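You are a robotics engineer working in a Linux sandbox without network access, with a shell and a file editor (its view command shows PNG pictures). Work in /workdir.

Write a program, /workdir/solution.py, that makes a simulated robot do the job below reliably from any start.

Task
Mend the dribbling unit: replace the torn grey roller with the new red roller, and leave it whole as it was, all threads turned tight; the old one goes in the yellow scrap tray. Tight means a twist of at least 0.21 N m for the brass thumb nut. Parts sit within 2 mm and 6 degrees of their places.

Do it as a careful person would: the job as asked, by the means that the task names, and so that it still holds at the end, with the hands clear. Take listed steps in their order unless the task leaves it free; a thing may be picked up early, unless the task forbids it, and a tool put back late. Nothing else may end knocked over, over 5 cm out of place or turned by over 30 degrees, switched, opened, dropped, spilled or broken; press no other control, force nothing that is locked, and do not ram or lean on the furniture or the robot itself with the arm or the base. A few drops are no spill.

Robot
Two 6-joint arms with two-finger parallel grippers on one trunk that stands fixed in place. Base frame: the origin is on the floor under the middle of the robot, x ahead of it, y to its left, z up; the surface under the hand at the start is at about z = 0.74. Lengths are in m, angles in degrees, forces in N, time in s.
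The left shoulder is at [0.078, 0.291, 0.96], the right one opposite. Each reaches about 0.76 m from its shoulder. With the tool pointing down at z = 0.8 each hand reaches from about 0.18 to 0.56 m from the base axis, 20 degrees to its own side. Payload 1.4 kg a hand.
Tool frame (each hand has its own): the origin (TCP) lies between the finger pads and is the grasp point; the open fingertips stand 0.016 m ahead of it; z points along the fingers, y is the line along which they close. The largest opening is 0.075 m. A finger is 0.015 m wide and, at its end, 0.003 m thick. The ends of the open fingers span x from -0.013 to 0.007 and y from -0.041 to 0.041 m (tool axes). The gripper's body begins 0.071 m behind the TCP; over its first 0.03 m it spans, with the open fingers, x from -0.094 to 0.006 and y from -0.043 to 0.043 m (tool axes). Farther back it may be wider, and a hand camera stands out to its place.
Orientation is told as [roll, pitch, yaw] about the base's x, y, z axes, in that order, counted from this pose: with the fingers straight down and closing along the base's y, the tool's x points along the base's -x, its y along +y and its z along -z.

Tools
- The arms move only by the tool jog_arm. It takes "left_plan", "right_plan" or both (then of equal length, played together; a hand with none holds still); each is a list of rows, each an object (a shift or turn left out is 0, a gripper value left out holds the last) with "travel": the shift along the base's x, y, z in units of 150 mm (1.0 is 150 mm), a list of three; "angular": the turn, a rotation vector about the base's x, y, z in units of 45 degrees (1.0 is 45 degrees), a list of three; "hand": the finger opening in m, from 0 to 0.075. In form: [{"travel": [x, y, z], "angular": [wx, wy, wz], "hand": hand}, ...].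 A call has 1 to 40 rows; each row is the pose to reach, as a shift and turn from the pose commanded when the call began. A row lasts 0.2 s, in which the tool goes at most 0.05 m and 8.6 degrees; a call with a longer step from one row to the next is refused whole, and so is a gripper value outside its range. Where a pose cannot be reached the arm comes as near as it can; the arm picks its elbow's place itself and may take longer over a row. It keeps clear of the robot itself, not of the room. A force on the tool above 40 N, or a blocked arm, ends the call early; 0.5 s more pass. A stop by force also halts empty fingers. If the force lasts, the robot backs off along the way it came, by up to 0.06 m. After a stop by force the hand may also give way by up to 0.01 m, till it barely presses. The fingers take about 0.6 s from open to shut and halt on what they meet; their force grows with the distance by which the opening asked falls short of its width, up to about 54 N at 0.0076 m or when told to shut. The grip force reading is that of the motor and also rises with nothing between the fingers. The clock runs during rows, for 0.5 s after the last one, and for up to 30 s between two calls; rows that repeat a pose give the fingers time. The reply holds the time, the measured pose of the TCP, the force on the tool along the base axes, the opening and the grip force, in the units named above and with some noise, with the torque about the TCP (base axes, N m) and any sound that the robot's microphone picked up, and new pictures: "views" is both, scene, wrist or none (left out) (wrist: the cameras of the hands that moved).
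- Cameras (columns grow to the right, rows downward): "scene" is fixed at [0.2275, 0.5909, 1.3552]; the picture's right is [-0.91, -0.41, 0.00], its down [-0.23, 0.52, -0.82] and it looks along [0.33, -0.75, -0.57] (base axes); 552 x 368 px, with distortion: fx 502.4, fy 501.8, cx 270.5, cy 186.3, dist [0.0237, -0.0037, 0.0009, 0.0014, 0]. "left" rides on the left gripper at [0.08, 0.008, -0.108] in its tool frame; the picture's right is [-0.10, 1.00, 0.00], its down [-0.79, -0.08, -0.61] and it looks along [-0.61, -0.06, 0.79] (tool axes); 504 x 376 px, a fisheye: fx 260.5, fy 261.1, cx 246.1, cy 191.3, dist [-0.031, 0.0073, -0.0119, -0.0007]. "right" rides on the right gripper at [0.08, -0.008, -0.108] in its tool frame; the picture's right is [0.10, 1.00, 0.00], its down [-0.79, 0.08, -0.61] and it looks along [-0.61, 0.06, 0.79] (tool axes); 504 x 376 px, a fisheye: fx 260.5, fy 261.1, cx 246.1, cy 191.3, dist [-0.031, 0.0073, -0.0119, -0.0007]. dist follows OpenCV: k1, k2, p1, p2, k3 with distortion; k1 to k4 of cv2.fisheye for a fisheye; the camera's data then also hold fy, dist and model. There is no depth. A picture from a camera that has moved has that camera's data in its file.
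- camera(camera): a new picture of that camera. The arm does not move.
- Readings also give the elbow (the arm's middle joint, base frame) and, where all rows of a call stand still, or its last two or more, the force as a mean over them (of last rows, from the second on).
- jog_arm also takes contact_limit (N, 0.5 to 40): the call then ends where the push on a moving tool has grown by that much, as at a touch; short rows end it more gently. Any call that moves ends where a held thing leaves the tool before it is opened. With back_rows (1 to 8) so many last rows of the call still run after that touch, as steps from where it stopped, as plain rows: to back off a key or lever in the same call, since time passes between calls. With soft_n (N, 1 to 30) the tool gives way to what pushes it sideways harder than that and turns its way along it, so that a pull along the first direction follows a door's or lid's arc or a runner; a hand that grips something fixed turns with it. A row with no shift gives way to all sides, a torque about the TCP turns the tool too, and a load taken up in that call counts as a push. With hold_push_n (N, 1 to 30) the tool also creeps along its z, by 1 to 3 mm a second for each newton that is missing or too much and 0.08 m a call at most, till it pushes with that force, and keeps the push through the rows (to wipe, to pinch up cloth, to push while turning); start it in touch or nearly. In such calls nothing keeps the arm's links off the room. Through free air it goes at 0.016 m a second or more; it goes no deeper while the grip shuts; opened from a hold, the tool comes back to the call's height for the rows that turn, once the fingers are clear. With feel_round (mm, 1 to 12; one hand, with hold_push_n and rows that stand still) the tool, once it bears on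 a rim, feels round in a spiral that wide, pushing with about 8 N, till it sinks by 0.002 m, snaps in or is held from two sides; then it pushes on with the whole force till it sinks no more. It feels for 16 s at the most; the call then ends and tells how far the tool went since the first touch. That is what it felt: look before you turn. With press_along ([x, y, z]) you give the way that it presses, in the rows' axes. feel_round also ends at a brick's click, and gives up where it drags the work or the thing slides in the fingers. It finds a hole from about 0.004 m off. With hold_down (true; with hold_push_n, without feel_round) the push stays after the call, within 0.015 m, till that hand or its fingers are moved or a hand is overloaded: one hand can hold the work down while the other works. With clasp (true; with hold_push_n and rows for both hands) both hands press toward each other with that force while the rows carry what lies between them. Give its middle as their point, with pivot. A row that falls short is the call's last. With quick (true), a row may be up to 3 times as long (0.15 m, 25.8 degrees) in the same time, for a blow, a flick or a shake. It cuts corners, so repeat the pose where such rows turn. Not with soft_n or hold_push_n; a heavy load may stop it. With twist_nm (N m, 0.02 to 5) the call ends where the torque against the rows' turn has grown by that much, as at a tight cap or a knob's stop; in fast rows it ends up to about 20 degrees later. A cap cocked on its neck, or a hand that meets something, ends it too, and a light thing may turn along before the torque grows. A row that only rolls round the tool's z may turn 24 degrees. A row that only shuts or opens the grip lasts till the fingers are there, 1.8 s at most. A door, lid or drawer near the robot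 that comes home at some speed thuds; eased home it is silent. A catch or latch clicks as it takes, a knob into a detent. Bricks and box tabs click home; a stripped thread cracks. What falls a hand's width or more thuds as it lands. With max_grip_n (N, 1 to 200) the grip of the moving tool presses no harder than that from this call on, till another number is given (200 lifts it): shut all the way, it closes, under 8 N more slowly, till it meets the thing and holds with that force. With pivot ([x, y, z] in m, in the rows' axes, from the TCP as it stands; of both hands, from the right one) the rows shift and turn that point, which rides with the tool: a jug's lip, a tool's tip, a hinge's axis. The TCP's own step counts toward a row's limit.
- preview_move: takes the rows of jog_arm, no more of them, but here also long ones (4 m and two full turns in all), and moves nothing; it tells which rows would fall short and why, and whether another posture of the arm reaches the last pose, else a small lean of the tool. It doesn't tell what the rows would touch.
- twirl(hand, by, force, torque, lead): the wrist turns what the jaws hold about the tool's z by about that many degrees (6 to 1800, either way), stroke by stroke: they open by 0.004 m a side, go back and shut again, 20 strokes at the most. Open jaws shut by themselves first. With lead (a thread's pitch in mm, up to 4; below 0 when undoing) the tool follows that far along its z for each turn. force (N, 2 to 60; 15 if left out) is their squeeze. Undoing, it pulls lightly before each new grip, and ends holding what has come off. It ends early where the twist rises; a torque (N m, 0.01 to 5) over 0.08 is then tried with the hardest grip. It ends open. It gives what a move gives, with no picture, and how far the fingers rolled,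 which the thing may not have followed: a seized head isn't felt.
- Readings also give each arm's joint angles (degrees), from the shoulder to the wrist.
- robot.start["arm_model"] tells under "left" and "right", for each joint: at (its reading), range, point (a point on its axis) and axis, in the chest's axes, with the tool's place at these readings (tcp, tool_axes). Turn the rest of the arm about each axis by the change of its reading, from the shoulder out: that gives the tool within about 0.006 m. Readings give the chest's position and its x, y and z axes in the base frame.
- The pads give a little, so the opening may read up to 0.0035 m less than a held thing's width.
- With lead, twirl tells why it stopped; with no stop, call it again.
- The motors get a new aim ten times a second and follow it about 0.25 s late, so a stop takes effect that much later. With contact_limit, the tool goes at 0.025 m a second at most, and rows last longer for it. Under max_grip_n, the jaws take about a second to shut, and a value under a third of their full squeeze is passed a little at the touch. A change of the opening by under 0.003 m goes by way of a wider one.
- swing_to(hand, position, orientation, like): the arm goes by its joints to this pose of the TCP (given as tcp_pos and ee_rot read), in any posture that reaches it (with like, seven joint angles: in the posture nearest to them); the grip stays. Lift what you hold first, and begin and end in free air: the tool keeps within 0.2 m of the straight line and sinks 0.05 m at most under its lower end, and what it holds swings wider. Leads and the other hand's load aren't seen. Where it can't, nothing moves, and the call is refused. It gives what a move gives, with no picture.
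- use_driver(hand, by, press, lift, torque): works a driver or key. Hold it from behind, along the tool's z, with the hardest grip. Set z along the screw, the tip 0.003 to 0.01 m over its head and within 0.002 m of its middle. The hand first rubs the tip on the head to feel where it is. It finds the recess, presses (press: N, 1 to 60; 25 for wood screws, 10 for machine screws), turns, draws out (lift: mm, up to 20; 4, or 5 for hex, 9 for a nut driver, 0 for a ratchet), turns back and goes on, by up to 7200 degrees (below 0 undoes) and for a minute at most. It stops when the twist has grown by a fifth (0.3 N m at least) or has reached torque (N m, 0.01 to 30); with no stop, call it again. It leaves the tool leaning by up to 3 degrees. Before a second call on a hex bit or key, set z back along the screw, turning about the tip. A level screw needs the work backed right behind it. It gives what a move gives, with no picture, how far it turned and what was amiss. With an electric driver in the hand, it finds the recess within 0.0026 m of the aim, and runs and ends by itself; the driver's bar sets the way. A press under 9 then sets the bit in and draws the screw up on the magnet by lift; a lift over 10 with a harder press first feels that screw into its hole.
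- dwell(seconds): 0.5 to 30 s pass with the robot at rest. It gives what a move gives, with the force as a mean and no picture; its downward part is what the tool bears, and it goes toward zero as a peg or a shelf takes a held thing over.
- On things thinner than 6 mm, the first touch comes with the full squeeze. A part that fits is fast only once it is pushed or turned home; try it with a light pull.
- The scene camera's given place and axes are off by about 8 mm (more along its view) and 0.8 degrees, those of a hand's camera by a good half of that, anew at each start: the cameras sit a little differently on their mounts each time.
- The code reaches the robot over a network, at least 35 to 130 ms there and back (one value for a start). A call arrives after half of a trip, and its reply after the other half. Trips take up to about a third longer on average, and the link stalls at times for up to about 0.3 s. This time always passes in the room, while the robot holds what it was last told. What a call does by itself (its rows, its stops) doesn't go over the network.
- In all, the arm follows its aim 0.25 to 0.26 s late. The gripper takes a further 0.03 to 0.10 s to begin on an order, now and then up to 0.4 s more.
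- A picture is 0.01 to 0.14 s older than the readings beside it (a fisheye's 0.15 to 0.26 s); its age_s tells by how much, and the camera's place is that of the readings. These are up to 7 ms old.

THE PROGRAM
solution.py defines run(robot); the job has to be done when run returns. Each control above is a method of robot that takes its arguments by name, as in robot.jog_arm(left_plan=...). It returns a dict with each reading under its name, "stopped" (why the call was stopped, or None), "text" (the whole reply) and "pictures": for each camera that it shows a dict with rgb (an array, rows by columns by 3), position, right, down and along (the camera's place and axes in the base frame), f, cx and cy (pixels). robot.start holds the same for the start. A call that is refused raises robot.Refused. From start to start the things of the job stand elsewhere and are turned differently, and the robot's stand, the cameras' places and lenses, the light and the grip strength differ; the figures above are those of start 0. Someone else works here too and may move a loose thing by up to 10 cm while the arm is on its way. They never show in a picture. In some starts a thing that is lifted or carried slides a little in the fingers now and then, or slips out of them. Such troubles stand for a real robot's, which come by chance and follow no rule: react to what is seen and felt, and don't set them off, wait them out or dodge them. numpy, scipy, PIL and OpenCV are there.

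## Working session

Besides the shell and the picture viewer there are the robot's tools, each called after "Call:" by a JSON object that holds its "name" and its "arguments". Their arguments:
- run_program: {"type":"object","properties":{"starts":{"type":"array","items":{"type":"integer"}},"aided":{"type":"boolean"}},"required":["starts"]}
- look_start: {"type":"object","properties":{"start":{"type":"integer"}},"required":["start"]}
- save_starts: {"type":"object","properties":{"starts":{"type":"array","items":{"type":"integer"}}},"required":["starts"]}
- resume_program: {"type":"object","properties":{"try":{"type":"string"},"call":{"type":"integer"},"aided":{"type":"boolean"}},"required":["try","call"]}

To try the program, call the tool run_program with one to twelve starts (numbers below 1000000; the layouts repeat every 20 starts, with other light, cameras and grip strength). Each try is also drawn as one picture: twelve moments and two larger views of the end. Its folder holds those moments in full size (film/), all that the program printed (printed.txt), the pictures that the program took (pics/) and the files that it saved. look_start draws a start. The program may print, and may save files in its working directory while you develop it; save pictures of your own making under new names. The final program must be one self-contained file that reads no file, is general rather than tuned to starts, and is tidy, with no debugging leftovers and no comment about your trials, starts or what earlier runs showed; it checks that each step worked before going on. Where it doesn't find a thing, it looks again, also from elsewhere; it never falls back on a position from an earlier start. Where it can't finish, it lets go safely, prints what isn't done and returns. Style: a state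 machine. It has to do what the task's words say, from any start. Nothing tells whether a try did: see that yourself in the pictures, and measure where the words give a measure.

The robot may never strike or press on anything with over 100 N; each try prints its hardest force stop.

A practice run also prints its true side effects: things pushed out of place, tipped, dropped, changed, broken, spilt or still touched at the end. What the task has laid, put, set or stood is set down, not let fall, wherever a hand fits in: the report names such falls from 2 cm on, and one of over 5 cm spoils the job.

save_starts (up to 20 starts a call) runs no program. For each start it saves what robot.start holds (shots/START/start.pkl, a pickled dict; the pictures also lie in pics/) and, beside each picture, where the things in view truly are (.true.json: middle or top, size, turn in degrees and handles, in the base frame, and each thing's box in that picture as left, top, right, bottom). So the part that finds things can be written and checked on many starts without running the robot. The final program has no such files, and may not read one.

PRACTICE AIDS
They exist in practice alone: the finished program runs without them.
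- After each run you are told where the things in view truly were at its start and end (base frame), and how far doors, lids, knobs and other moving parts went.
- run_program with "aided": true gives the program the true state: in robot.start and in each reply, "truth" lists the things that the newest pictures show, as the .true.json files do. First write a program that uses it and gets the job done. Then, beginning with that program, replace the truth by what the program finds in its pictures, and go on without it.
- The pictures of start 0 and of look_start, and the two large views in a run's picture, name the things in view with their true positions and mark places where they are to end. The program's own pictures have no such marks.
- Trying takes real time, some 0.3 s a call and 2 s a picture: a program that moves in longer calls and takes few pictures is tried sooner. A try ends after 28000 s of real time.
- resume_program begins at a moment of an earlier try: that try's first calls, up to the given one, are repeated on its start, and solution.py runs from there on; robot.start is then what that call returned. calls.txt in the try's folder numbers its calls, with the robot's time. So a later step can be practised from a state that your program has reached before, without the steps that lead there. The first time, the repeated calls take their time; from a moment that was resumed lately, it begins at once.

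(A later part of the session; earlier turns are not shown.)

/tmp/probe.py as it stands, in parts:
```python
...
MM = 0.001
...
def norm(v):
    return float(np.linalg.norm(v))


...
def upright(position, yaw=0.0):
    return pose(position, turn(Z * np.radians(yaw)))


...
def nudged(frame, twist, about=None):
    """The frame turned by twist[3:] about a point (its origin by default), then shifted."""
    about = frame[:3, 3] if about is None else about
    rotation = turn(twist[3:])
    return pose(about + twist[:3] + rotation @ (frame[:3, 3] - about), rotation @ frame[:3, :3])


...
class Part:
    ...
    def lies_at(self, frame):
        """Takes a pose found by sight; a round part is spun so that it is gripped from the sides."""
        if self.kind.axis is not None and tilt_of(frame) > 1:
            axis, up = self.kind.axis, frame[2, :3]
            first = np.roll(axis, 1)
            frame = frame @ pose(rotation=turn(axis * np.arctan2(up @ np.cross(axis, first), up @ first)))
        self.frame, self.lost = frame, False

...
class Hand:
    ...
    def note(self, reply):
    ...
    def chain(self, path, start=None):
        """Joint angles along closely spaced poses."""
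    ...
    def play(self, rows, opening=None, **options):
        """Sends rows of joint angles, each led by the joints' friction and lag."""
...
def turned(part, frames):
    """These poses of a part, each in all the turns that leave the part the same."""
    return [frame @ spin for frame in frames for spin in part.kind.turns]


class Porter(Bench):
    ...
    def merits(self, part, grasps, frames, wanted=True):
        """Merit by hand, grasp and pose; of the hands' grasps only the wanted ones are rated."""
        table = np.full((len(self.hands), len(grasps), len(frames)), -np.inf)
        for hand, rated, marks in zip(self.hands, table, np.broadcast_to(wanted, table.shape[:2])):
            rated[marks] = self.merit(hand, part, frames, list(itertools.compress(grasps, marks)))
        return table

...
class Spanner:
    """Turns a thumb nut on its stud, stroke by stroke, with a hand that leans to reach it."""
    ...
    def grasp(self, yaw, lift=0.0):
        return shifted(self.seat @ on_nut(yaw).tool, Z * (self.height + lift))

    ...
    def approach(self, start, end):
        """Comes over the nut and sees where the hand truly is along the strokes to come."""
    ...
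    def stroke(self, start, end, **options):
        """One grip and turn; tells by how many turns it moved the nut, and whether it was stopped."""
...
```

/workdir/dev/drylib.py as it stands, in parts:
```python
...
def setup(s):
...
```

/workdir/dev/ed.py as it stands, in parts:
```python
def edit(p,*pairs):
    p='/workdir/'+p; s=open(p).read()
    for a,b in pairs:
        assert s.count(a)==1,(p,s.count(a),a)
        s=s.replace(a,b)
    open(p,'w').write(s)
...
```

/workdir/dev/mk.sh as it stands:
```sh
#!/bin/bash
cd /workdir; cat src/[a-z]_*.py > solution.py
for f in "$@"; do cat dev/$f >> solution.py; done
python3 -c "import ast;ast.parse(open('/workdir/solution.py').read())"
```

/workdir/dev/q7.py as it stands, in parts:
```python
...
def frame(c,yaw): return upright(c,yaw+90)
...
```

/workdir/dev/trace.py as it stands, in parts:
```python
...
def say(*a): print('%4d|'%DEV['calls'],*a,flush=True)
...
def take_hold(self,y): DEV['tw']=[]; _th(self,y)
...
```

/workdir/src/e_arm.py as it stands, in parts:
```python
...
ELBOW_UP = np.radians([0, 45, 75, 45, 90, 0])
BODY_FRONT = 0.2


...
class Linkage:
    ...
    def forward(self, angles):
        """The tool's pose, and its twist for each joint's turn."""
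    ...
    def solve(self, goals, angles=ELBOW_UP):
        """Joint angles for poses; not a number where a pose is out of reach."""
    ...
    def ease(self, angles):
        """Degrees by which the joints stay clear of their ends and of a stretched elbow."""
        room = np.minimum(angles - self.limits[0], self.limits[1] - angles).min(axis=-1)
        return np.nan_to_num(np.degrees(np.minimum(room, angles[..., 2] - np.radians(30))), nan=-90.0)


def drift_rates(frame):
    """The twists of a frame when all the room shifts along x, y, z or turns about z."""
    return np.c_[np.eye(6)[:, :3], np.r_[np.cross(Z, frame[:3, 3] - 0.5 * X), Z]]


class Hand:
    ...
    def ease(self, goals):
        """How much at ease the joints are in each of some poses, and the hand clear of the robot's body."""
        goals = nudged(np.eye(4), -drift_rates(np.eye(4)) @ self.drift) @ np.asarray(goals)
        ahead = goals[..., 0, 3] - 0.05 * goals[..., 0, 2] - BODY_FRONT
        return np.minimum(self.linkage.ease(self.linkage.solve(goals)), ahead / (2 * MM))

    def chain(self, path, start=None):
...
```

```bash
cd /workdir; cp -r src src_old5; cat dev/ed.py; cat > /tmp/e1.py <<'E'
import sys; sys.path.insert(0,'/workdir/dev')
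from ed import *
edit('src/e_arm.py',
("BODY_FRONT = 0.2\n","""# How near the fingertips, and the camera at two heights, may come to the robot's own body.
NEAREST_TIPS, CAMERA_HEIGHTS, NEAREST_CAMERA = 0.225, (0.87, 0.89), (0.193, 0.16)
"""),
("""        goals = nudged(np.eye(4), -drift_rates(np.eye(4)) @ self.drift) @ np.asarray(goals)
        ahead = goals[..., 0, 3] - 0.05 * goals[..., 0, 2] - BODY_FRONT
        return np.minimum(self.linkage.ease(self.linkage.solve(goals)), ahead / (2 * MM))
""","""        angles = self.linkage.solve(nudged(np.eye(4), -drift_rates(np.eye(4)) @ self.drift) @ np.asarray(goals))
        tools = self.nominal.forward(angles)[0]
        eyes = tools @ self.mount[:, 3]
        ahead = np.minimum(tools[..., 0, 3] - NEAREST_TIPS, eyes[..., 0] - np.interp(eyes[..., 2], CAMERA_HEIGHTS, NEAREST_CAMERA))
        return np.fmin(self.linkage.ease(angles), ahead / (2 * MM))
"""))
E
python3 /tmp/e1.py; dev/mk.sh; cat dev/s1.py | head -20; cat > dev/reach.py <<'E'
from drylib import *
job,B=setup(int(sys.argv[1]))
part=B.new
for y in (-0.05,0.0,0.05,0.12,0.2,0.3,0.4):
    row=[]
    for yaw in range(-90,90,15):
        best=[0,0]
        for i,gs in enumerate((part.kind.grasps,part.kind.rescues)):
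            for x in np.arange(0.74,0.55,-0.01):
                part.lies_at(upright([x,y,0.753],yaw))
                if np.isfinite(B.merits(part,gs,turned(part,[part.frame])).max()): best[i]=x; break
        row.append('%3.0f/%3.0f'%(best[0]*1000,best[1]*1000))
    print(y,' '.join(row),flush=True)
E
cd dev; export OMP_NUM_THREADS=1 OPENBLAS_NUM_THREADS=1; time python3 reach.py 14
```

```text
def edit(p,*pairs):
    p='/workdir/'+p; s=open(p).read()
    for a,b in pairs:
        assert s.count(a)==1,(p,s.count(a),a)
        s=s.replace(a,b)
    open(p,'w').write(s)
def between(p,a,b,new):
    p='/workdir/'+p; s=open(p).read(); i=s.index(a); j=s.index(b,i) if b else len(s)
    open(p,'w').write(s[:i]+new+s[j:])
from lib import *
import time
def runs(s): return glob.glob(f'/workdir/runs/02[01]_start{s}')[0].split('/')[-1]
WHOLE=[(RIG,np.eye(4)),(BRIDGE,BRIDGE_SEAT),(OLD_ROLLER,ROLLER_SEAT)]+[(NUT,NUT_SEATS[s]) for s in SIDES]
def tr(l,name):
    t=[t for t in l['truth'] if t['name']==name and 'centre' in t]
    return t[0] if t else None
if __name__=='__main__':
  for s in map(int,sys.argv[1:]):
    D=load(runs(s))
    Ut=[np.array(tr(l,'blue clamp bridge')['centre'])-[.001,0,.057] for l in D['log'] if tr(l,'blue clamp bridge')][0]
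    for k,l in enumerate(D['log']):
        v=l['view']; own=[(fingers(l['opening']),l['tool'])]; t0=time.time()
        for blob,mid,yaw in blobs(v,BLUE,TABLE_Z+0.056,(80,190)):
            out=[]
            for y in (yaw,yaw+180):
                U=upright(mid+Z*TABLE_Z,y)@pose(vec(-1,0,0))
                sc=[(a,U@b) for a,b in WHOLE]
                o0=overlap(v,blob,BLUE,sc,own)
                f=Fit(v,sc,own,freedom((8,8,8),(2,2,6)),U[:3,3]+Z*0.04,(24,12,6,3,3))
-0.05 640/720 650/710 650/650 640/720 620/710 620/690 620/650 600/650 600/670 610/620 620/630 610/640
0.0 600/640 630/700 630/690 620/650 610/690 590/670 610/640   0/670 590/690 570/700 590/630 610/640
0.05 620/640 610/670 620/660 610/670 600/660 600/650 630/650 620/690 610/710 630/720 600/720 600/630
0.12 630/740 640/740 640/720 650/690 630/650 620/630 640/650 670/700 640/720 650/740 660/740 660/730
0.2 690/740 680/740 660/740 660/730 660/690 640/650 650/660 670/690 660/730 660/740 670/740 680/740
0.3 700/740 700/740 680/740 670/740 670/720 660/680 650/660 660/680 690/720 670/740 670/740 680/740
Still running in the background as job /tmp/bash_jobs.1000/32aa510593ed (pid 6955).
```

```bash
cd /workdir; kill -- -$(cat /tmp/bash_jobs.1000/32aa510593ed/pid) 2>/dev/null; for r in 023_start4 023_start6 027_start5 027_start7 029_start1 029_start3 029_start15 029_start17; do echo "## $r"; grep -E "wring|STOP" runs/$r/printed.txt | sed -E 's/lag \[[^]]*\]//; s/F\[[^]]*\]//' | cut -c1-230; done
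```

```text
## 023_start4
 456|   stroke 61 STOP h0.5 l (508 -0 813.4 y-35 t30)  o25.9  Tz0.09 [390 155 747] y134 t0 [507  -2 803] y-73 t0 8s
 508|   stroke 65 STOP h0.3 l (508 -0 813.2 y-39 t30)  o26.1  Tz-0.01 [390 155 747] y134 t0 [507  -2 803] y101 t0 8s
 618|   stroke 114 STOP h0.0 l (509 107 815.5 y-78 t30)  o27.0  Tz0.03 [507 102 803] y112 t0 [507  -2 803] y87 t0 8s
## 023_start6
 458|   stroke 3 STOP h0.0 r (535 -102 814.2 y87 t30)  o26.2  Tz0.34 [401 -47 747] y121 t0 [ 507 -102  803] y87 t0 6s
 539|   stroke 18 STOP h5.3 r (527 -0 813.9 y82 t29)  o26.9  Tz0.07 [507   2 809] y-77 t0 [ 507 -102  803] y85 t0 6s
 603|   stroke 12 STOP h3.9 r (527 -2 813.7 y87 t29)  o26.5  Tz0.13 [507   2 807] y19 t0 [ 507 -102  803] y85 t0 6s
 661|   stroke 21 STOP h3.2 r (526 -1 813.1 y78 t29)  o27.0  Tz0.12 [507   2 806] y-14 t0 [ 507 -102  803] y85 t0 7s
 722|   stroke 11 STOP h2.1 r (527 -2 813.6 y88 t29)  o26.5  Tz0.10 [507   2 804] y-161 t0 [ 507 -102  803] y85 t0 8s
 777|   stroke 15 STOP h1.7 r (527 -2 813.3 y84 t29)  o25.9  Tz-0.05 [507   2 804] y-66 t0 [ 507 -102  803] y86 t0 7s
 832|   stroke 3 STOP h1.4 r (528 -0 816.3 y97 t30)  o26.8  Tz0.11 [507   2 803] y44 t0 [ 507 -102  803] y86 t0 6s
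1220|   stroke 121 STOP h0.0 r (532 -96 814.2 y-31 t30)  o26.5  Tz0.03 [390  16 747] y-108 t0 [ 507 -102  803] y-85 t0 11s
1313|   stroke 9 STOP h3.0 r (528 -1 813.3 y91 t29)  o25.9  Tz0.10 [507   2 806] y-93 t0 [ 507 -102  803] y-98 t0 9s
1365|   stroke 12 STOP h2.9 r (527 -1 813.3 y88 t29)  o26.4  Tz0.14 [507   2 806] y125 t0 [ 507 -102  803] y-98 t0 8s
1435|   stroke 78 STOP h0.7 r (523 3 815.6 y21 t30)  o25.9  Tz-0.04 [507   2 803] y-93 t0 [ 507 -102  803] y-98 t0 15s
1810|   stroke 118 STOP h0.0 r (532 -98 814.7 y-29 t31)  o25.8  Tz-0.01 [389  16 747] y-34 t0 [ 507 -102  803] y108 t0 9s
1918|   stroke 98 STOP h0.0 r (522 5 813.7 y-4 t30)  o26.2  Tz0.09 [507   2 803] y34 t0 [ 507 -102  803] y95 t0 9s
2302|   stroke 19 STOP h0.0 r (533 -105 813.5 y70 t29)  o25.8  Tz0.09 [389  17 747] y-117 t0 [ 507 -102  803] y-79 t0 8s
2436|   stroke 115 STOP h0.0 r (523 6 814.4 y-15 t31)  o25.6  Tz0.03 [507   2 803] y53 t0 [ 507 -102  803] y-107 t0 12s
## 027_start5
 464|   stroke 79 STOP h0.8 l (520 54 813.3 y-44 t30)  o26.3  Tz0.09 [390 168 747] y118 t0 [507  48 804] y-54 t0 12s
 473|   wring 0.04 5 3 6 3 3 5 7 6 6 l (519 52 815.1 y5 t30)  o26.0  Tz0.06 [390 168 747] y118 t0 [507  48 804] y-74 t0 18s
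 483|   stroke 75 STOP h0.0 l (519 53 813.1 y-40 t30)  o26.7  Tz0.03 [390 168 747] y118 t0 [507  48 803] y-33 t0 12s
 487|   wring 0.64 2 -2 59 67 l (519 50 815.4 y23 t30)  o27.0  Tz0.67 [390 168 747] y118 t0 [507  48 803] y-33 t0 6s
 665|   stroke 4 STOP h0.0 l (511 152 814.3 y40 t30)  o27.1  Tz0.28 [507 152 803] y129 t0 [507  48 803] y-32 t0 6s
 675|   wring 0.46 0 2 31 23 22 33 39 45 43 50 l (508 154 814.5 y15 t30)  o26.2  Tz0.50 [507 152 803] y119 t0 [507  48 803] y-32 t0 14s
## 027_start7
 556|   stroke 77 STOP h0.2 l (557 53 813.1 y-56 t30)  o25.9  Tz0.08 [468 237 747] y121 t0 [557  48 803] y16 t0 10s
 565|   wring 0.10 2 2 8 12 6 9 7 8 5 l (555 50 814.4 y-8 t30)  o26.2  Tz0.05 [468 237 747] y121 t0 [557  48 803] y-7 t0 17s
 569|   stroke 69 STOP h0.0 l (557 50 813.7 y-48 t30)  o25.7  Tz-0.01 [468 237 747] y121 t0 [557  48 803] y-82 t0 9s
 573|   wring 0.44 3 7 53 51 l (556 49 815.1 y9 t31)  o26.7  Tz0.51 [468 237 747] y121 t0 [557  48 803] y-86 t0 6s
 674|   stroke 4 STOP h0.0 l (555 150 814.8 y42 t30)  o26.8  Tz0.11 [557 152 803] y102 t0 [557  48 803] y-86 t0 7s
 684|   wring 0.52 3 -3 6 20 19 28 35 37 47 55 l (552 152 814.7 y16 t30)  o25.8  Tz0.55 [557 152 803] y89 t0 [557  48 803] y-86 t0 14s
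## 029_start1
 385|   stroke 56 STOP h4.4 l (545 47 813.5 y-33 t29)  o26.2  Tz0.12 [478 231 747] y128 t0 [557  48 808] y151 t0 9s
 394|   wring 0.10 -2 -3 6 8 8 8 8 5 10 l (547 44 818.3 y-6 t30)  o26.6  Tz0.10 [478 231 747] y128 t0 [557  48 808] y128 t0 10s
 446|   stroke 72 STOP h0.0 l (547 47 814.1 y-48 t30)  o25.8  Tz0.21 [478 231 747] y128 t0 [557  48 803] y-120 t0 6s
 456|   wring 0.53 3 8 33 23 32 44 49 47 56 69 l (548 44 815.2 y-6 t31)  o26.5  Tz0.69 [478 231 747] y128 t0 [557  48 803] y-141 t0 11s
 560|   stroke 113 STOP h0.0 l (553 150 814.9 y-69 t30)  o26.2  Tz0.08 [557 152 803] y79 t0 [557  48 803] y-141 t0 12s
 567|   wring 0.48 0 4 33 29 36 47 52 l (551 145 815.1 y22 t30)  o26.3  Tz0.52 [557 152 803] y66 t0 [557  48 803] y-141 t0 9s
## 029_start3
 534|   stroke 58 STOP h0.6 l (499 1 813.2 y-38 t30)  o25.8  Tz0.17 [387 108 747] y136 t0 [507  -2 804] y-108 t0 8s
 543|   wring 0.09 2 -2 6 6 6 7 4 10 8 l (500 -1 815.8 y-10 t30)  o26.9  Tz0.08 [387 108 747] y136 t0 [507  -2 803] y-129 t0 11s
 553|   stroke 3 STOP h0.0 l (501 -4 814.4 y16 t30)  o26.0  Tz0.12 [387 108 747] y136 t0 [507  -2 803] y16 t0 6s
 558|   wring 0.48 6 9 43 64 57 l (499 -2 815.1 y4 t30)  o26.7  Tz0.57 [387 108 747] y136 t0 [507  -2 803] y12 t0 6s
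 669|   stroke 53 STOP h0.0 l (502 102 813.7 y-19 t30)  o26.8  Tz0.00 [507 102 803] y73 t0 [507  -2 803] y13 t0 10s
 678|   wring 0.16 -3 1 14 15 17 17 12 14 12 l (502 100 814.1 y6 t30)  o26.5  Tz0.12 [507 102 803] y53 t0 [507  -2 803] y13 t0 15s
 682|   stroke 6 STOP h0.0 l (502 99 814.7 y28 t30)  o26.6  Tz0.17 [507 102 803] y48 t0 [507  -2 803] y13 t0 7s
 688|   wring 0.42 1 3 45 45 35 16 l (503 101 814.9 y14 t31)  o26.2  Tz0.16 [507 102 803] y48 t0 [507  -2 803] y13 t0 8s
 704|   wring 0.28 1 -3 19 21 23 24 17 21 20 22 26 22 27 27 23 28 l (502 104 814.6 y-27 t30)  o25.7  Tz0.28 [507 102 803] y10 t0 [507  -2 803] y13 t0 25s
 708|   wring 0.59 1 14 69 73 l (502 103 814.5 y-2 t30)  o26.6  Tz0.73 [507 102 803] y9 t0 [507  -2 803] y13 t0 6s
## 029_start15
 511|   stroke 13 STOP h1.6 l (511 98 815.0 y27 t29)  o25.9  Tz0.13 [391 215 747] y124 t0 [507  98 805] y-120 t0 6s
 520|   wring 0.08 -2 -7 7 6 3 8 7 3 6 l (514 101 815.6 y10 t30)  o25.9  Tz0.06 [391 215 747] y124 t0 [507  98 804] y-141 t0 12s
 524|   stroke 85 STOP h1.4 l (515 103 813.6 y-46 t30)  o25.9  Tz0.10 [391 215 747] y124 t0 [507  98 804] y133 t0 9s
 533|   wring 0.09 -4 0 6 4 11 6 4 8 8 l (513 101 815.1 y10 t30)  o26.2  Tz0.08 [391 215 747] y124 t0 [507  98 804] y112 t0 14s
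 537|   stroke 79 STOP h1.1 l (514 104 813.7 y-40 t30)  o25.9  Tz0.16 [391 215 747] y124 t0 [507  98 804] y30 t0 10s
 546|   wring 0.10 1 -1 5 5 10 9 7 7 10 l (513 101 815.2 y10 t30)  o26.1  Tz0.10 [391 215 747] y124 t0 [507  98 804] y7 t0 11s
 550|   stroke 70 STOP h0.9 l (512 104 813.7 y-31 t30)  o25.6  Tz0.11 [391 215 747] y124 t0 [507  98 804] y-70 t0 9s
 559|   wring 0.10 3 -3 9 10 5 8 10 10 1 l (514 101 815.0 y10 t30)  o26.4  Tz0.01 [391 215 747] y124 t0 [507  98 804] y-92 t0 11s
 563|   stroke 72 STOP h0.7 l (512 104 813.5 y-33 t30)  o26.8  Tz0.06 [391 215 747] y124 t0 [507  98 803] y-171 t0 8s
 572|   wring 0.10 -3 1 6 11 8 6 7 6 7 l (513 101 815.1 y10 t30)  o26.7  Tz0.07 [391 215 747] y124 t0 [507  98 803] y167 t0 12s
 579|   stroke 19 STOP h0.4 l (512 99 815.2 y20 t30)  o25.8  Tz0.07 [391 215 747] y124 t0 [507  98 803] y17 t0 8s
 588|   wring 0.13 1 -2 7 8 9 11 13 12 9 l (514 101 814.9 y10 t30)  o26.4  Tz0.09 [391 215 747] y124 t0 [507  98 803] y-4 t0 14s
 592|   stroke 10 STOP h0.3 l (513 98 815.4 y28 t30)  o26.0  Tz0.13 [391 215 747] y124 t0 [507  98 803] y-14 t0 8s
 597|   wring 0.46 1 -15 3 41 47 l (512 100 815.6 y24 t30)  o25.9  Tz0.47 [391 215 747] y124 t0 [507  98 803] y-14 t0 9s
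 710|   stroke 3 STOP h0.0 l (509 203 814.6 y52 t30)  o26.0  Tz0.05 [507 202 803] y123 t0 [507  98 803] y-14 t0 7s
 717|   wring 0.46 1 4 10 12 15 45 61 l (506 203 814.6 y34 t30)  o26.7  Tz0.61 [507 202 803] y114 t0 [507  98 803] y-13 t0 11s
## 029_start17
 436|   stroke 18 STOP h0.0 r (539 -104 814.5 y72 t30)  o26.0  Tz-0.01 [425  88 747] y42 t0 [ 507 -102  803] y101 t0 6s
 452|   wring 0.25 5 0 30 13 13 11 10 31 25 18 15 13 16 11 12 13 r (537 -103 814.7 y40 t31)  o26.3  Tz0.13 [425  88 747] y42 t0 [ 507 -102  803] y67 t0 19s
 456|   wring 0.56 -2 10 61 85 r (538 -103 815.0 y67 t31)  o26.1  Tz0.85 [425  88 747] y42 t0 [ 507 -102  803] y66 t0 5s
 554|   stroke 29 STOP h2.1 r (528 -3 813.9 y61 t30)  o26.9  Tz0.09 [507   2 805] y110 t0 [ 507 -102  803] y66 t0 7s
 563|   wring 0.07 -4 1 4 5 6 8 4 -3 4 r (528 -1 816.9 y60 t30)  o26.0  Tz0.04 [507   2 805] y89 t0 [ 507 -102  803] y66 t0 11s
 588|   stroke 3 STOP h0.0 r (531 -3 814.6 y87 t30)  o25.8  Tz0.05 [507   2 803] y50 t0 [ 507 -102  803] y68 t0 8s
 597|   wring 0.09 7 6 13 15 15 8 16 11 13 r (527 -2 814.5 y61 t29)  o26.6  Tz0.13 [507   2 803] y29 t0 [ 507 -102  803] y68 t0 16s
 601|   stroke 3 STOP h0.0 r (531 -2 814.1 y87 t30)  o27.0  Tz-0.03 [507   2 803] y25 t0 [ 507 -102  803] y68 t0 5s
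 617|   wring 0.25 4 0 16 16 15 20 11 24 16 22 22 22 20 27 24 18 r (525 -0 814.1 y40 t30)  o26.9  Tz0.18 [507   2 803] y-14 t0 [ 507 -102  803] y68 t0 24s
 623|   wring 0.52 2 0 24 28 47 76 r (530 2 815.3 y61 t31)  o25.6  Tz0.76 [507   2 803] y-14 t0 [ 507 -102  803] y68 t0 7s
```

```bash
cd /workdir; ls runs/029_start3/ck_* runs/029_start17/ck_*; grep -E "wring|STOP" runs/029_start3/printed.txt | cut -c1-250 | tail -7;  grep -E "wring|STOP" runs/029_start17/printed.txt | cut -c1-250 | tail -12; cat dev/x_nut.py; cat /tmp/bash_jobs.1000/32aa510593ed/stdout | tail -4
```

```text
runs/029_start17/ck_029_REMOVE_NUT.pkl
runs/029_start17/ck_117_REMOVE_NUT.pkl
runs/029_start17/ck_212_REMOVE_BRIDGE.pkl
runs/029_start17/ck_227_RECOVER.pkl
runs/029_start17/ck_237_SCRAP_OLD.pkl
runs/029_start17/ck_260_FIT_NEW.pkl
runs/029_start17/ck_287_FIT_BRIDGE.pkl
runs/029_start17/ck_302_RECOVER.pkl
runs/029_start17/ck_312_FIT_BRIDGE.pkl
runs/029_start17/ck_338_FIT_NUT.pkl
runs/029_start17/ck_366_FIT_NUT.pkl
runs/029_start17/ck_459_FIT_NUT.pkl
runs/029_start17/ck_499_FIT_NUT.pkl
runs/029_start17/ck_626_INSPECT.pkl
runs/029_start3/ck_029_REMOVE_NUT.pkl
runs/029_start3/ck_117_REMOVE_NUT.pkl
runs/029_start3/ck_206_REMOVE_BRIDGE.pkl
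runs/029_start3/ck_221_RECOVER.pkl
runs/029_start3/ck_231_REMOVE_BRIDGE.pkl
runs/029_start3/ck_254_SCRAP_OLD.pkl
runs/029_start3/ck_278_FIT_NEW.pkl
runs/029_start3/ck_293_RECOVER.pkl
runs/029_start3/ck_303_FIT_NEW.pkl
runs/029_start3/ck_326_FIT_NEW.pkl
runs/029_start3/ck_399_FIT_BRIDGE.pkl
runs/029_start3/ck_414_RECOVER.pkl
runs/029_start3/ck_424_FIT_NUT.pkl
runs/029_start3/ck_464_FIT_NUT.pkl
runs/029_start3/ck_561_FIT_NUT.pkl
runs/029_start3/ck_599_FIT_NUT.pkl
runs/029_start3/ck_711_INSPECT.pkl
 558|   wring 0.48 6 9 43 64 57 l (499 -2 815.1 y4 t30) lag [-0.0 0.8 -0.2] o26.7 F[-2.0 0.1 -0.5] Tz0.57 [387 108 747] y136 t0 [507  -2 803] y12 t0 6s
 669|   stroke 53 STOP h0.0 l (502 102 813.7 y-19 t30) lag [0.1 0.4 -0.5] o26.8 F[0.0 0.4 0.6] Tz0.00 [507 102 803] y73 t0 [507  -2 803] y13 t0 10s
 678|   wring 0.16 -3 1 14 15 17 17 12 14 12 l (502 100 814.1 y6 t30) lag [1.0 -0.8 -1.2] o26.5 F[2.1 -0.2 -3.1] Tz0.12 [507 102 803] y53 t0 [507  -2 803] y13 t0 15s
 682|   stroke 6 STOP h0.0 l (502 99 814.7 y28 t30) lag [-0.3 1.0 0.2] o26.6 F[3.0 -2.3 2.6] Tz0.17 [507 102 803] y48 t0 [507  -2 803] y13 t0 7s
 688|   wring 0.42 1 3 45 45 35 16 l (503 101 814.9 y14 t31) lag [1.8 0.6 -0.4] o26.2 F[5.5 -2.5 -1.4] Tz0.16 [507 102 803] y48 t0 [507  -2 803] y13 t0 8s
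 704|   wring 0.28 1 -3 19 21 23 24 17 21 20 22 26 22 27 27 23 28 l (502 104 814.6 y-27 t30) lag [0.3 0.5 -0.6] o25.7 F[1.8 -2.6 -4.2] Tz0.28 [507 102 803] y10 t0 [507  -2 803] y13 t0 25s
 708|   wring 0.59 1 14 69 73 l (502 103 814.5 y-2 t30) lag [1.4 0.9 -0.8] o26.6 F[0.5 -2.8 -0.8] Tz0.73 [507 102 803] y9 t0 [507  -2 803] y13 t0 6s
 436|   stroke 18 STOP h0.0 r (539 -104 814.5 y72 t30) lag [-0.4 0.3 0.0] o26.0 F[-0.7 0.9 -0.5] Tz-0.01 [425  88 747] y42 t0 [ 507 -102  803] y101 t0 6s
 452|   wring 0.25 5 0 30 13 13 11 10 31 25 18 15 13 16 11 12 13 r (537 -103 814.7 y40 t31) lag [1.2 0.9 -0.6] o26.3 F[-2.5 0.1 -8.5] Tz0.13 [425  88 747] y42 t0 [ 507 -102  803] y67 t0 19s
 456|   wring 0.56 -2 10 61 85 r (538 -103 815.0 y67 t31) lag [1.1 2.0 -0.3] o26.1 F[7.4 1.2 -0.3] Tz0.85 [425  88 747] y42 t0 [ 507 -102  803] y66 t0 5s
 554|   stroke 29 STOP h2.1 r (528 -3 813.9 y61 t30) lag [-0.4 0.1 -0.1] o26.9 F[5.7 3.3 2.9] Tz0.09 [507   2 805] y110 t0 [ 507 -102  803] y66 t0 7s
 563|   wring 0.07 -4 1 4 5 6 8 4 -3 4 r (528 -1 816.9 y60 t30) lag [-1.0 0.3 -0.5] o26.0 F[-4.1 -1.8 -3.5] Tz0.04 [507   2 805] y89 t0 [ 507 -102  803] y66 t0 11s
 588|   stroke 3 STOP h0.0 r (531 -3 814.6 y87 t30) lag [-0.5 -0.1 -0.0] o25.8 F[5.6 3.1 2.0] Tz0.05 [507   2 803] y50 t0 [ 507 -102  803] y68 t0 8s
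 597|   wring 0.09 7 6 13 15 15 8 16 11 13 r (527 -2 814.5 y61 t29) lag [-1.5 -0.8 -0.8] o26.6 F[2.5 1.3 -0.4] Tz0.13 [507   2 803] y29 t0 [ 507 -102  803] y68 t0 16s
 601|   stroke 3 STOP h0.0 r (531 -2 814.1 y87 t30) lag [-0.3 0.2 0.1] o27.0 F[-0.4 0.4 1.2] Tz-0.03 [507   2 803] y25 t0 [ 507 -102  803] y68 t0 5s
 617|   wring 0.25 4 0 16 16 15 20 11 24 16 22 22 22 20 27 24 18 r (525 -0 814.1 y40 t30) lag [-2.3 -0.1 -1.2] o26.9 F[5.4 3.6 -1.3] Tz0.18 [507   2 803] y-14 t0 [ 507 -102  803] y68 t0 24s
 623|   wring 0.52 2 0 24 28 47 76 r (530 2 815.3 y61 t31) lag [1.5 3.2 0.0] o25.6 F[8.2 2.4 -0.8] Tz0.76 [507   2 803] y-14 t0 [ 507 -102  803] y68 t0 7s

RESUME='/workdir/runs/023_start4/ck_117_REMOVE_NUT.pkl'
def main(job):
    b=job.bench; nut=[n for n in b.nuts if not n.seated][0]; sy=np.sign(nut.seat[1,3])
    drop_test(job,nut,lambda:[shifted(b.unit@nut.seat,Z*0.006)],[at(8,47*sy,80),at(22,60*sy,80),at(-5,25*sy,90),at(-35,30*sy,90),at(26,48*sy,80),at(-55,50*sy,90),at(10,20*sy,90)])
0.12 630/740 640/740 640/720 650/690 630/650 620/630 640/650 670/700 640/720 650/740 660/740 660/730
0.2 690/740 680/740 660/740 660/730 660/690 640/650 650/660 670/690 660/730 660/740 670/740 680/740
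0.3 700/740 700/740 680/740 670/740 670/720 660/680 650/660 660/680 690/720 670/740 670/740 680/740
0.4 690/740 700/740 690/740 670/740 660/730 670/690 650/660 640/650 670/690 660/730 660/740 670/740
```

```bash
cd /workdir; cat > dev/x_tight.py <<'E'

RESUME='/workdir/runs/029_start3/ck_599_FIT_NUT.pkl'
def nyaw(nut):
    ts=[t for t in DEV['truth'] if t['name']==nut.name and 'centre' in t]
    t=min(ts,key=lambda t:norm(np.array(t['centre'])-nut.frame[:3,3])); return t['yaw'],t['centre'][2]*1000
def main(job):
    b=job.bench; nut=[n for n in b.nuts if not n.tight][0]
    S=Spanner(b,nut); h=S.hand
    def line(tag): say(tag,'hand %.1f nut %.1f z%.2f'%(S.yaw(),*nyaw(nut)),'T',(h.torque*100).round().astype(int),'F',h.force,'o%.1f g%.0f'%(h.opening*1000,h.reply[h.name+'_grip_force']))
    S.approach(S.high,S.low)
    for k in range(40):
        moved,stopped=S.stroke(S.high,S.low,twist_nm=0.2)
        if S.height<0.0002 or (stopped and S.height<0.0006): break
    for rep in range(7):
        start=S.high-8; S.take_hold(start); line('grip')
        for yaw in np.arange(start-3,start-46,-3):
            h.play(h.chain([S.grasp(yaw)])[1:]*2); line('  step')
            if h.torque[2]>0.5:
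                h.note(h.robot.dwell(seconds=3)); line('  dwell')
                if h.torque[2]>0.7: break
    start=S.low+8; S.take_hold(start); line('undo grip')
    for yaw in np.arange(start+3,start+70,3):
        h.play(h.chain([S.grasp(yaw)])[1:]*2); line('  undo')
    print([t for t in DEV['truth'] if t['name']==nut.name])
    print(h.reply['text'])
E
dev/mk.sh trace.py x_tight.py
```

```text
(no output)
```

Call:
{"name": "resume_program", "arguments": {"try": "029_start3", "call": 599, "aided": true}}

```text
start 3: the program ran to its end; ended at 1673 s after 206 calls; force stops 1, the hardest at 43 N; side effects: drib nut is still touched; picture: runs/031_start3/film.png
truly, at the start (base frame, m): new red roller middle [0.57, 0.22, 0.753], turned 141.0 degrees; blue clamp bridge middle [0.491, 0.05, 0.797], turned -90.0 degrees; brass thumb nut middle [0.507, 0.102, 0.803], turned -90.0 degrees; brass thumb nut middle [0.507, -0.002, 0.803], turned -90.0 degrees; torn grey roller middle [0.476, 0.05, 0.778], turned -90.0 degrees; yellow scrap tray top [0.5, -0.21, 0.744], turned -90.0 degrees; sponge middle [0.24, 0.27, 0.756]; yellow scrap tray middle [0.5, -0.21, 0.757], turned -90.0 degrees; orange ball middle [0.49, 0.4, 0.765], turned -90.0 degrees
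truly, at the end (base frame, m): new red roller middle [0.203, -0.002, 0.753], turned -82.0 degrees; blue clamp bridge middle [0.492, 0.051, 0.797], turned -90.0 degrees; brass thumb nut middle [0.507, 0.102, 0.803], turned 23.0 degrees; brass thumb nut middle [0.507, -0.002, 0.803], turned 29.0 degrees; torn grey roller middle [0.476, 0.05, 0.778], turned -90.0 degrees; leaflet middle [0.752, 0.039, 0.873], turned -89.0 degrees; orange ball middle [0.49, 0.4, 0.765], turned -90.0 degrees; yellow scrap tray middle [0.5, -0.21, 0.757], turned -90.0 degrees; sponge middle [0.24, 0.27, 0.756]; oil can middle [0.64, -0.45, 0.833], turned 60.0 degrees
.6 -5.4] o26.0 g51
 790|   undo hand -54.2 nut -17.0 z803.00 T [  0 -13 -20] F [1.9 -0.6 -3.8] o25.9 g50
 791|   undo hand -51.5 nut -14.0 z803.00 T [  1 -23 -20] F [0.5 -0.9 -0.8] o25.9 g50
 792|   undo hand -48.3 nut -11.0 z803.00 T [ -3 -20 -18] F [3.9 -2.0 -2.6] o25.6 g50
 793|   undo hand -45.1 nut -8.0 z803.00 T [ -3 -18 -16] F [1.7 -0.6 0.9] o25.6 g50
 794|   undo hand -42.2 nut -5.0 z803.00 T [  9  10 -25] F [6.4 -1.4 0.2] o25.6 g51
 795|   undo hand -39.1 nut -2.0 z803.00 T [  6   6 -20] F [5.7 -1.3 1.1] o25.6 g50
 796|   undo hand -35.7 nut 1.0 z803.00 T [ 10  30 -19] F [6.4 -1.3 -0.4] o25.6 g50
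 797|   undo hand -32.6 nut 4.0 z803.00 T [-10  -6 -18] F [0.1 -0.6 -4.6] o25.6 g50
 798|   undo hand -29.6 nut 7.0 z803.00 T [  0  23 -18] F [6.8 -2.3 -0.4] o25.6 g50
 799|   undo hand -26.8 nut 10.0 z803.00 T [  0  23 -23] F [7.6 -1.2 -1.2] o25.6 g50
 800|   undo hand -25.4 nut 10.0 z803.00 T [-35  13 -65] F [-0.3 3.3 -4.6] o25.6 g50
 801|   undo hand -21.1 nut 13.0 z803.00 T [  3  -2 -25] F [1.0 0.5 -4.5] o25.7 g51
 802|   undo hand -17.9 nut 17.0 z803.00 T [ 29  24 -20] F [6.6 -2.6 -0.5] o25.7 g51
 803|   undo hand -14.8 nut 20.0 z803.00 T [  8  -5 -19] F [-1.7 2.4 -0.5] o25.7 g51
 804|   undo hand -11.8 nut 23.0 z803.00 T [  9  29 -27] F [5.4 -1.8 0.3] o25.7 g51
 805|   undo hand -11.1 nut 23.0 z803.00 T [-24  30 -75] F [4.7 2.3 -0.2] o25.7 g51
[{'name': 'brass thumb nut', 'centre': [0.507, 0.102, 0.803], 'size': [0.028, 0.027, 0.014], 'yaw': 23.0, 'tilt': 0, 'foot_top_z': [0.796, 0.81]}, {'name': 'brass thumb nut', 'centre': [0.507, -0.002, 0.803], 'size': [0.028, 0.027, 0.014], 'yaw': 29.0, 'tilt': 0, 'foot_top_z': [0.796, 0.81]}]
clock: 1673.1
left_tcp_pos: [0.5077, 0.1065, 0.8068]
left_ee_rot: [0.9, -27.1, -12.9]
left_ft_force: [4.7, 2.3, -0.2]
left_torque: [-0.24, 0.3, -0.75]
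left_opening: 0.0257
left_grip_force: 51.0
left_joint angles: [24.5, 41.6, 0.0, 89.6, 22.3, 96.2, 10.4]
left_elbow: [0.2388, 0.22, 1.1596]
right_tcp_pos: [0.2494, -0.3586, 0.9655]
right_ee_rot: [1.6, -2.3, -1.6]
right_ft_force: [-0.3, 0.8, -0.6]
right_torque: [-0.01, 0.0, 0.01]
right_opening: 0.0365
right_grip_force: 0.1
right_joint angles: [-15.9, -8.4, 0.0, 115.3, 71.2, 87.8, -14.2]
right_elbow: [0.0411, -0.2971, 1.2224]
left joints allow a turn about the tool's z of: [130.0, -100.0]
chest position: [0.0001, -0.0, 0.9601]
chest axes: [[1.0, 0.0, -0.0002], [0.0, 1.0, -0.0001], [0.0002, 0.0001, 1.0]]
stops so far: 1, the hardest at 43 N
 805| maxrss MB 147 cpu 11.585873905
```

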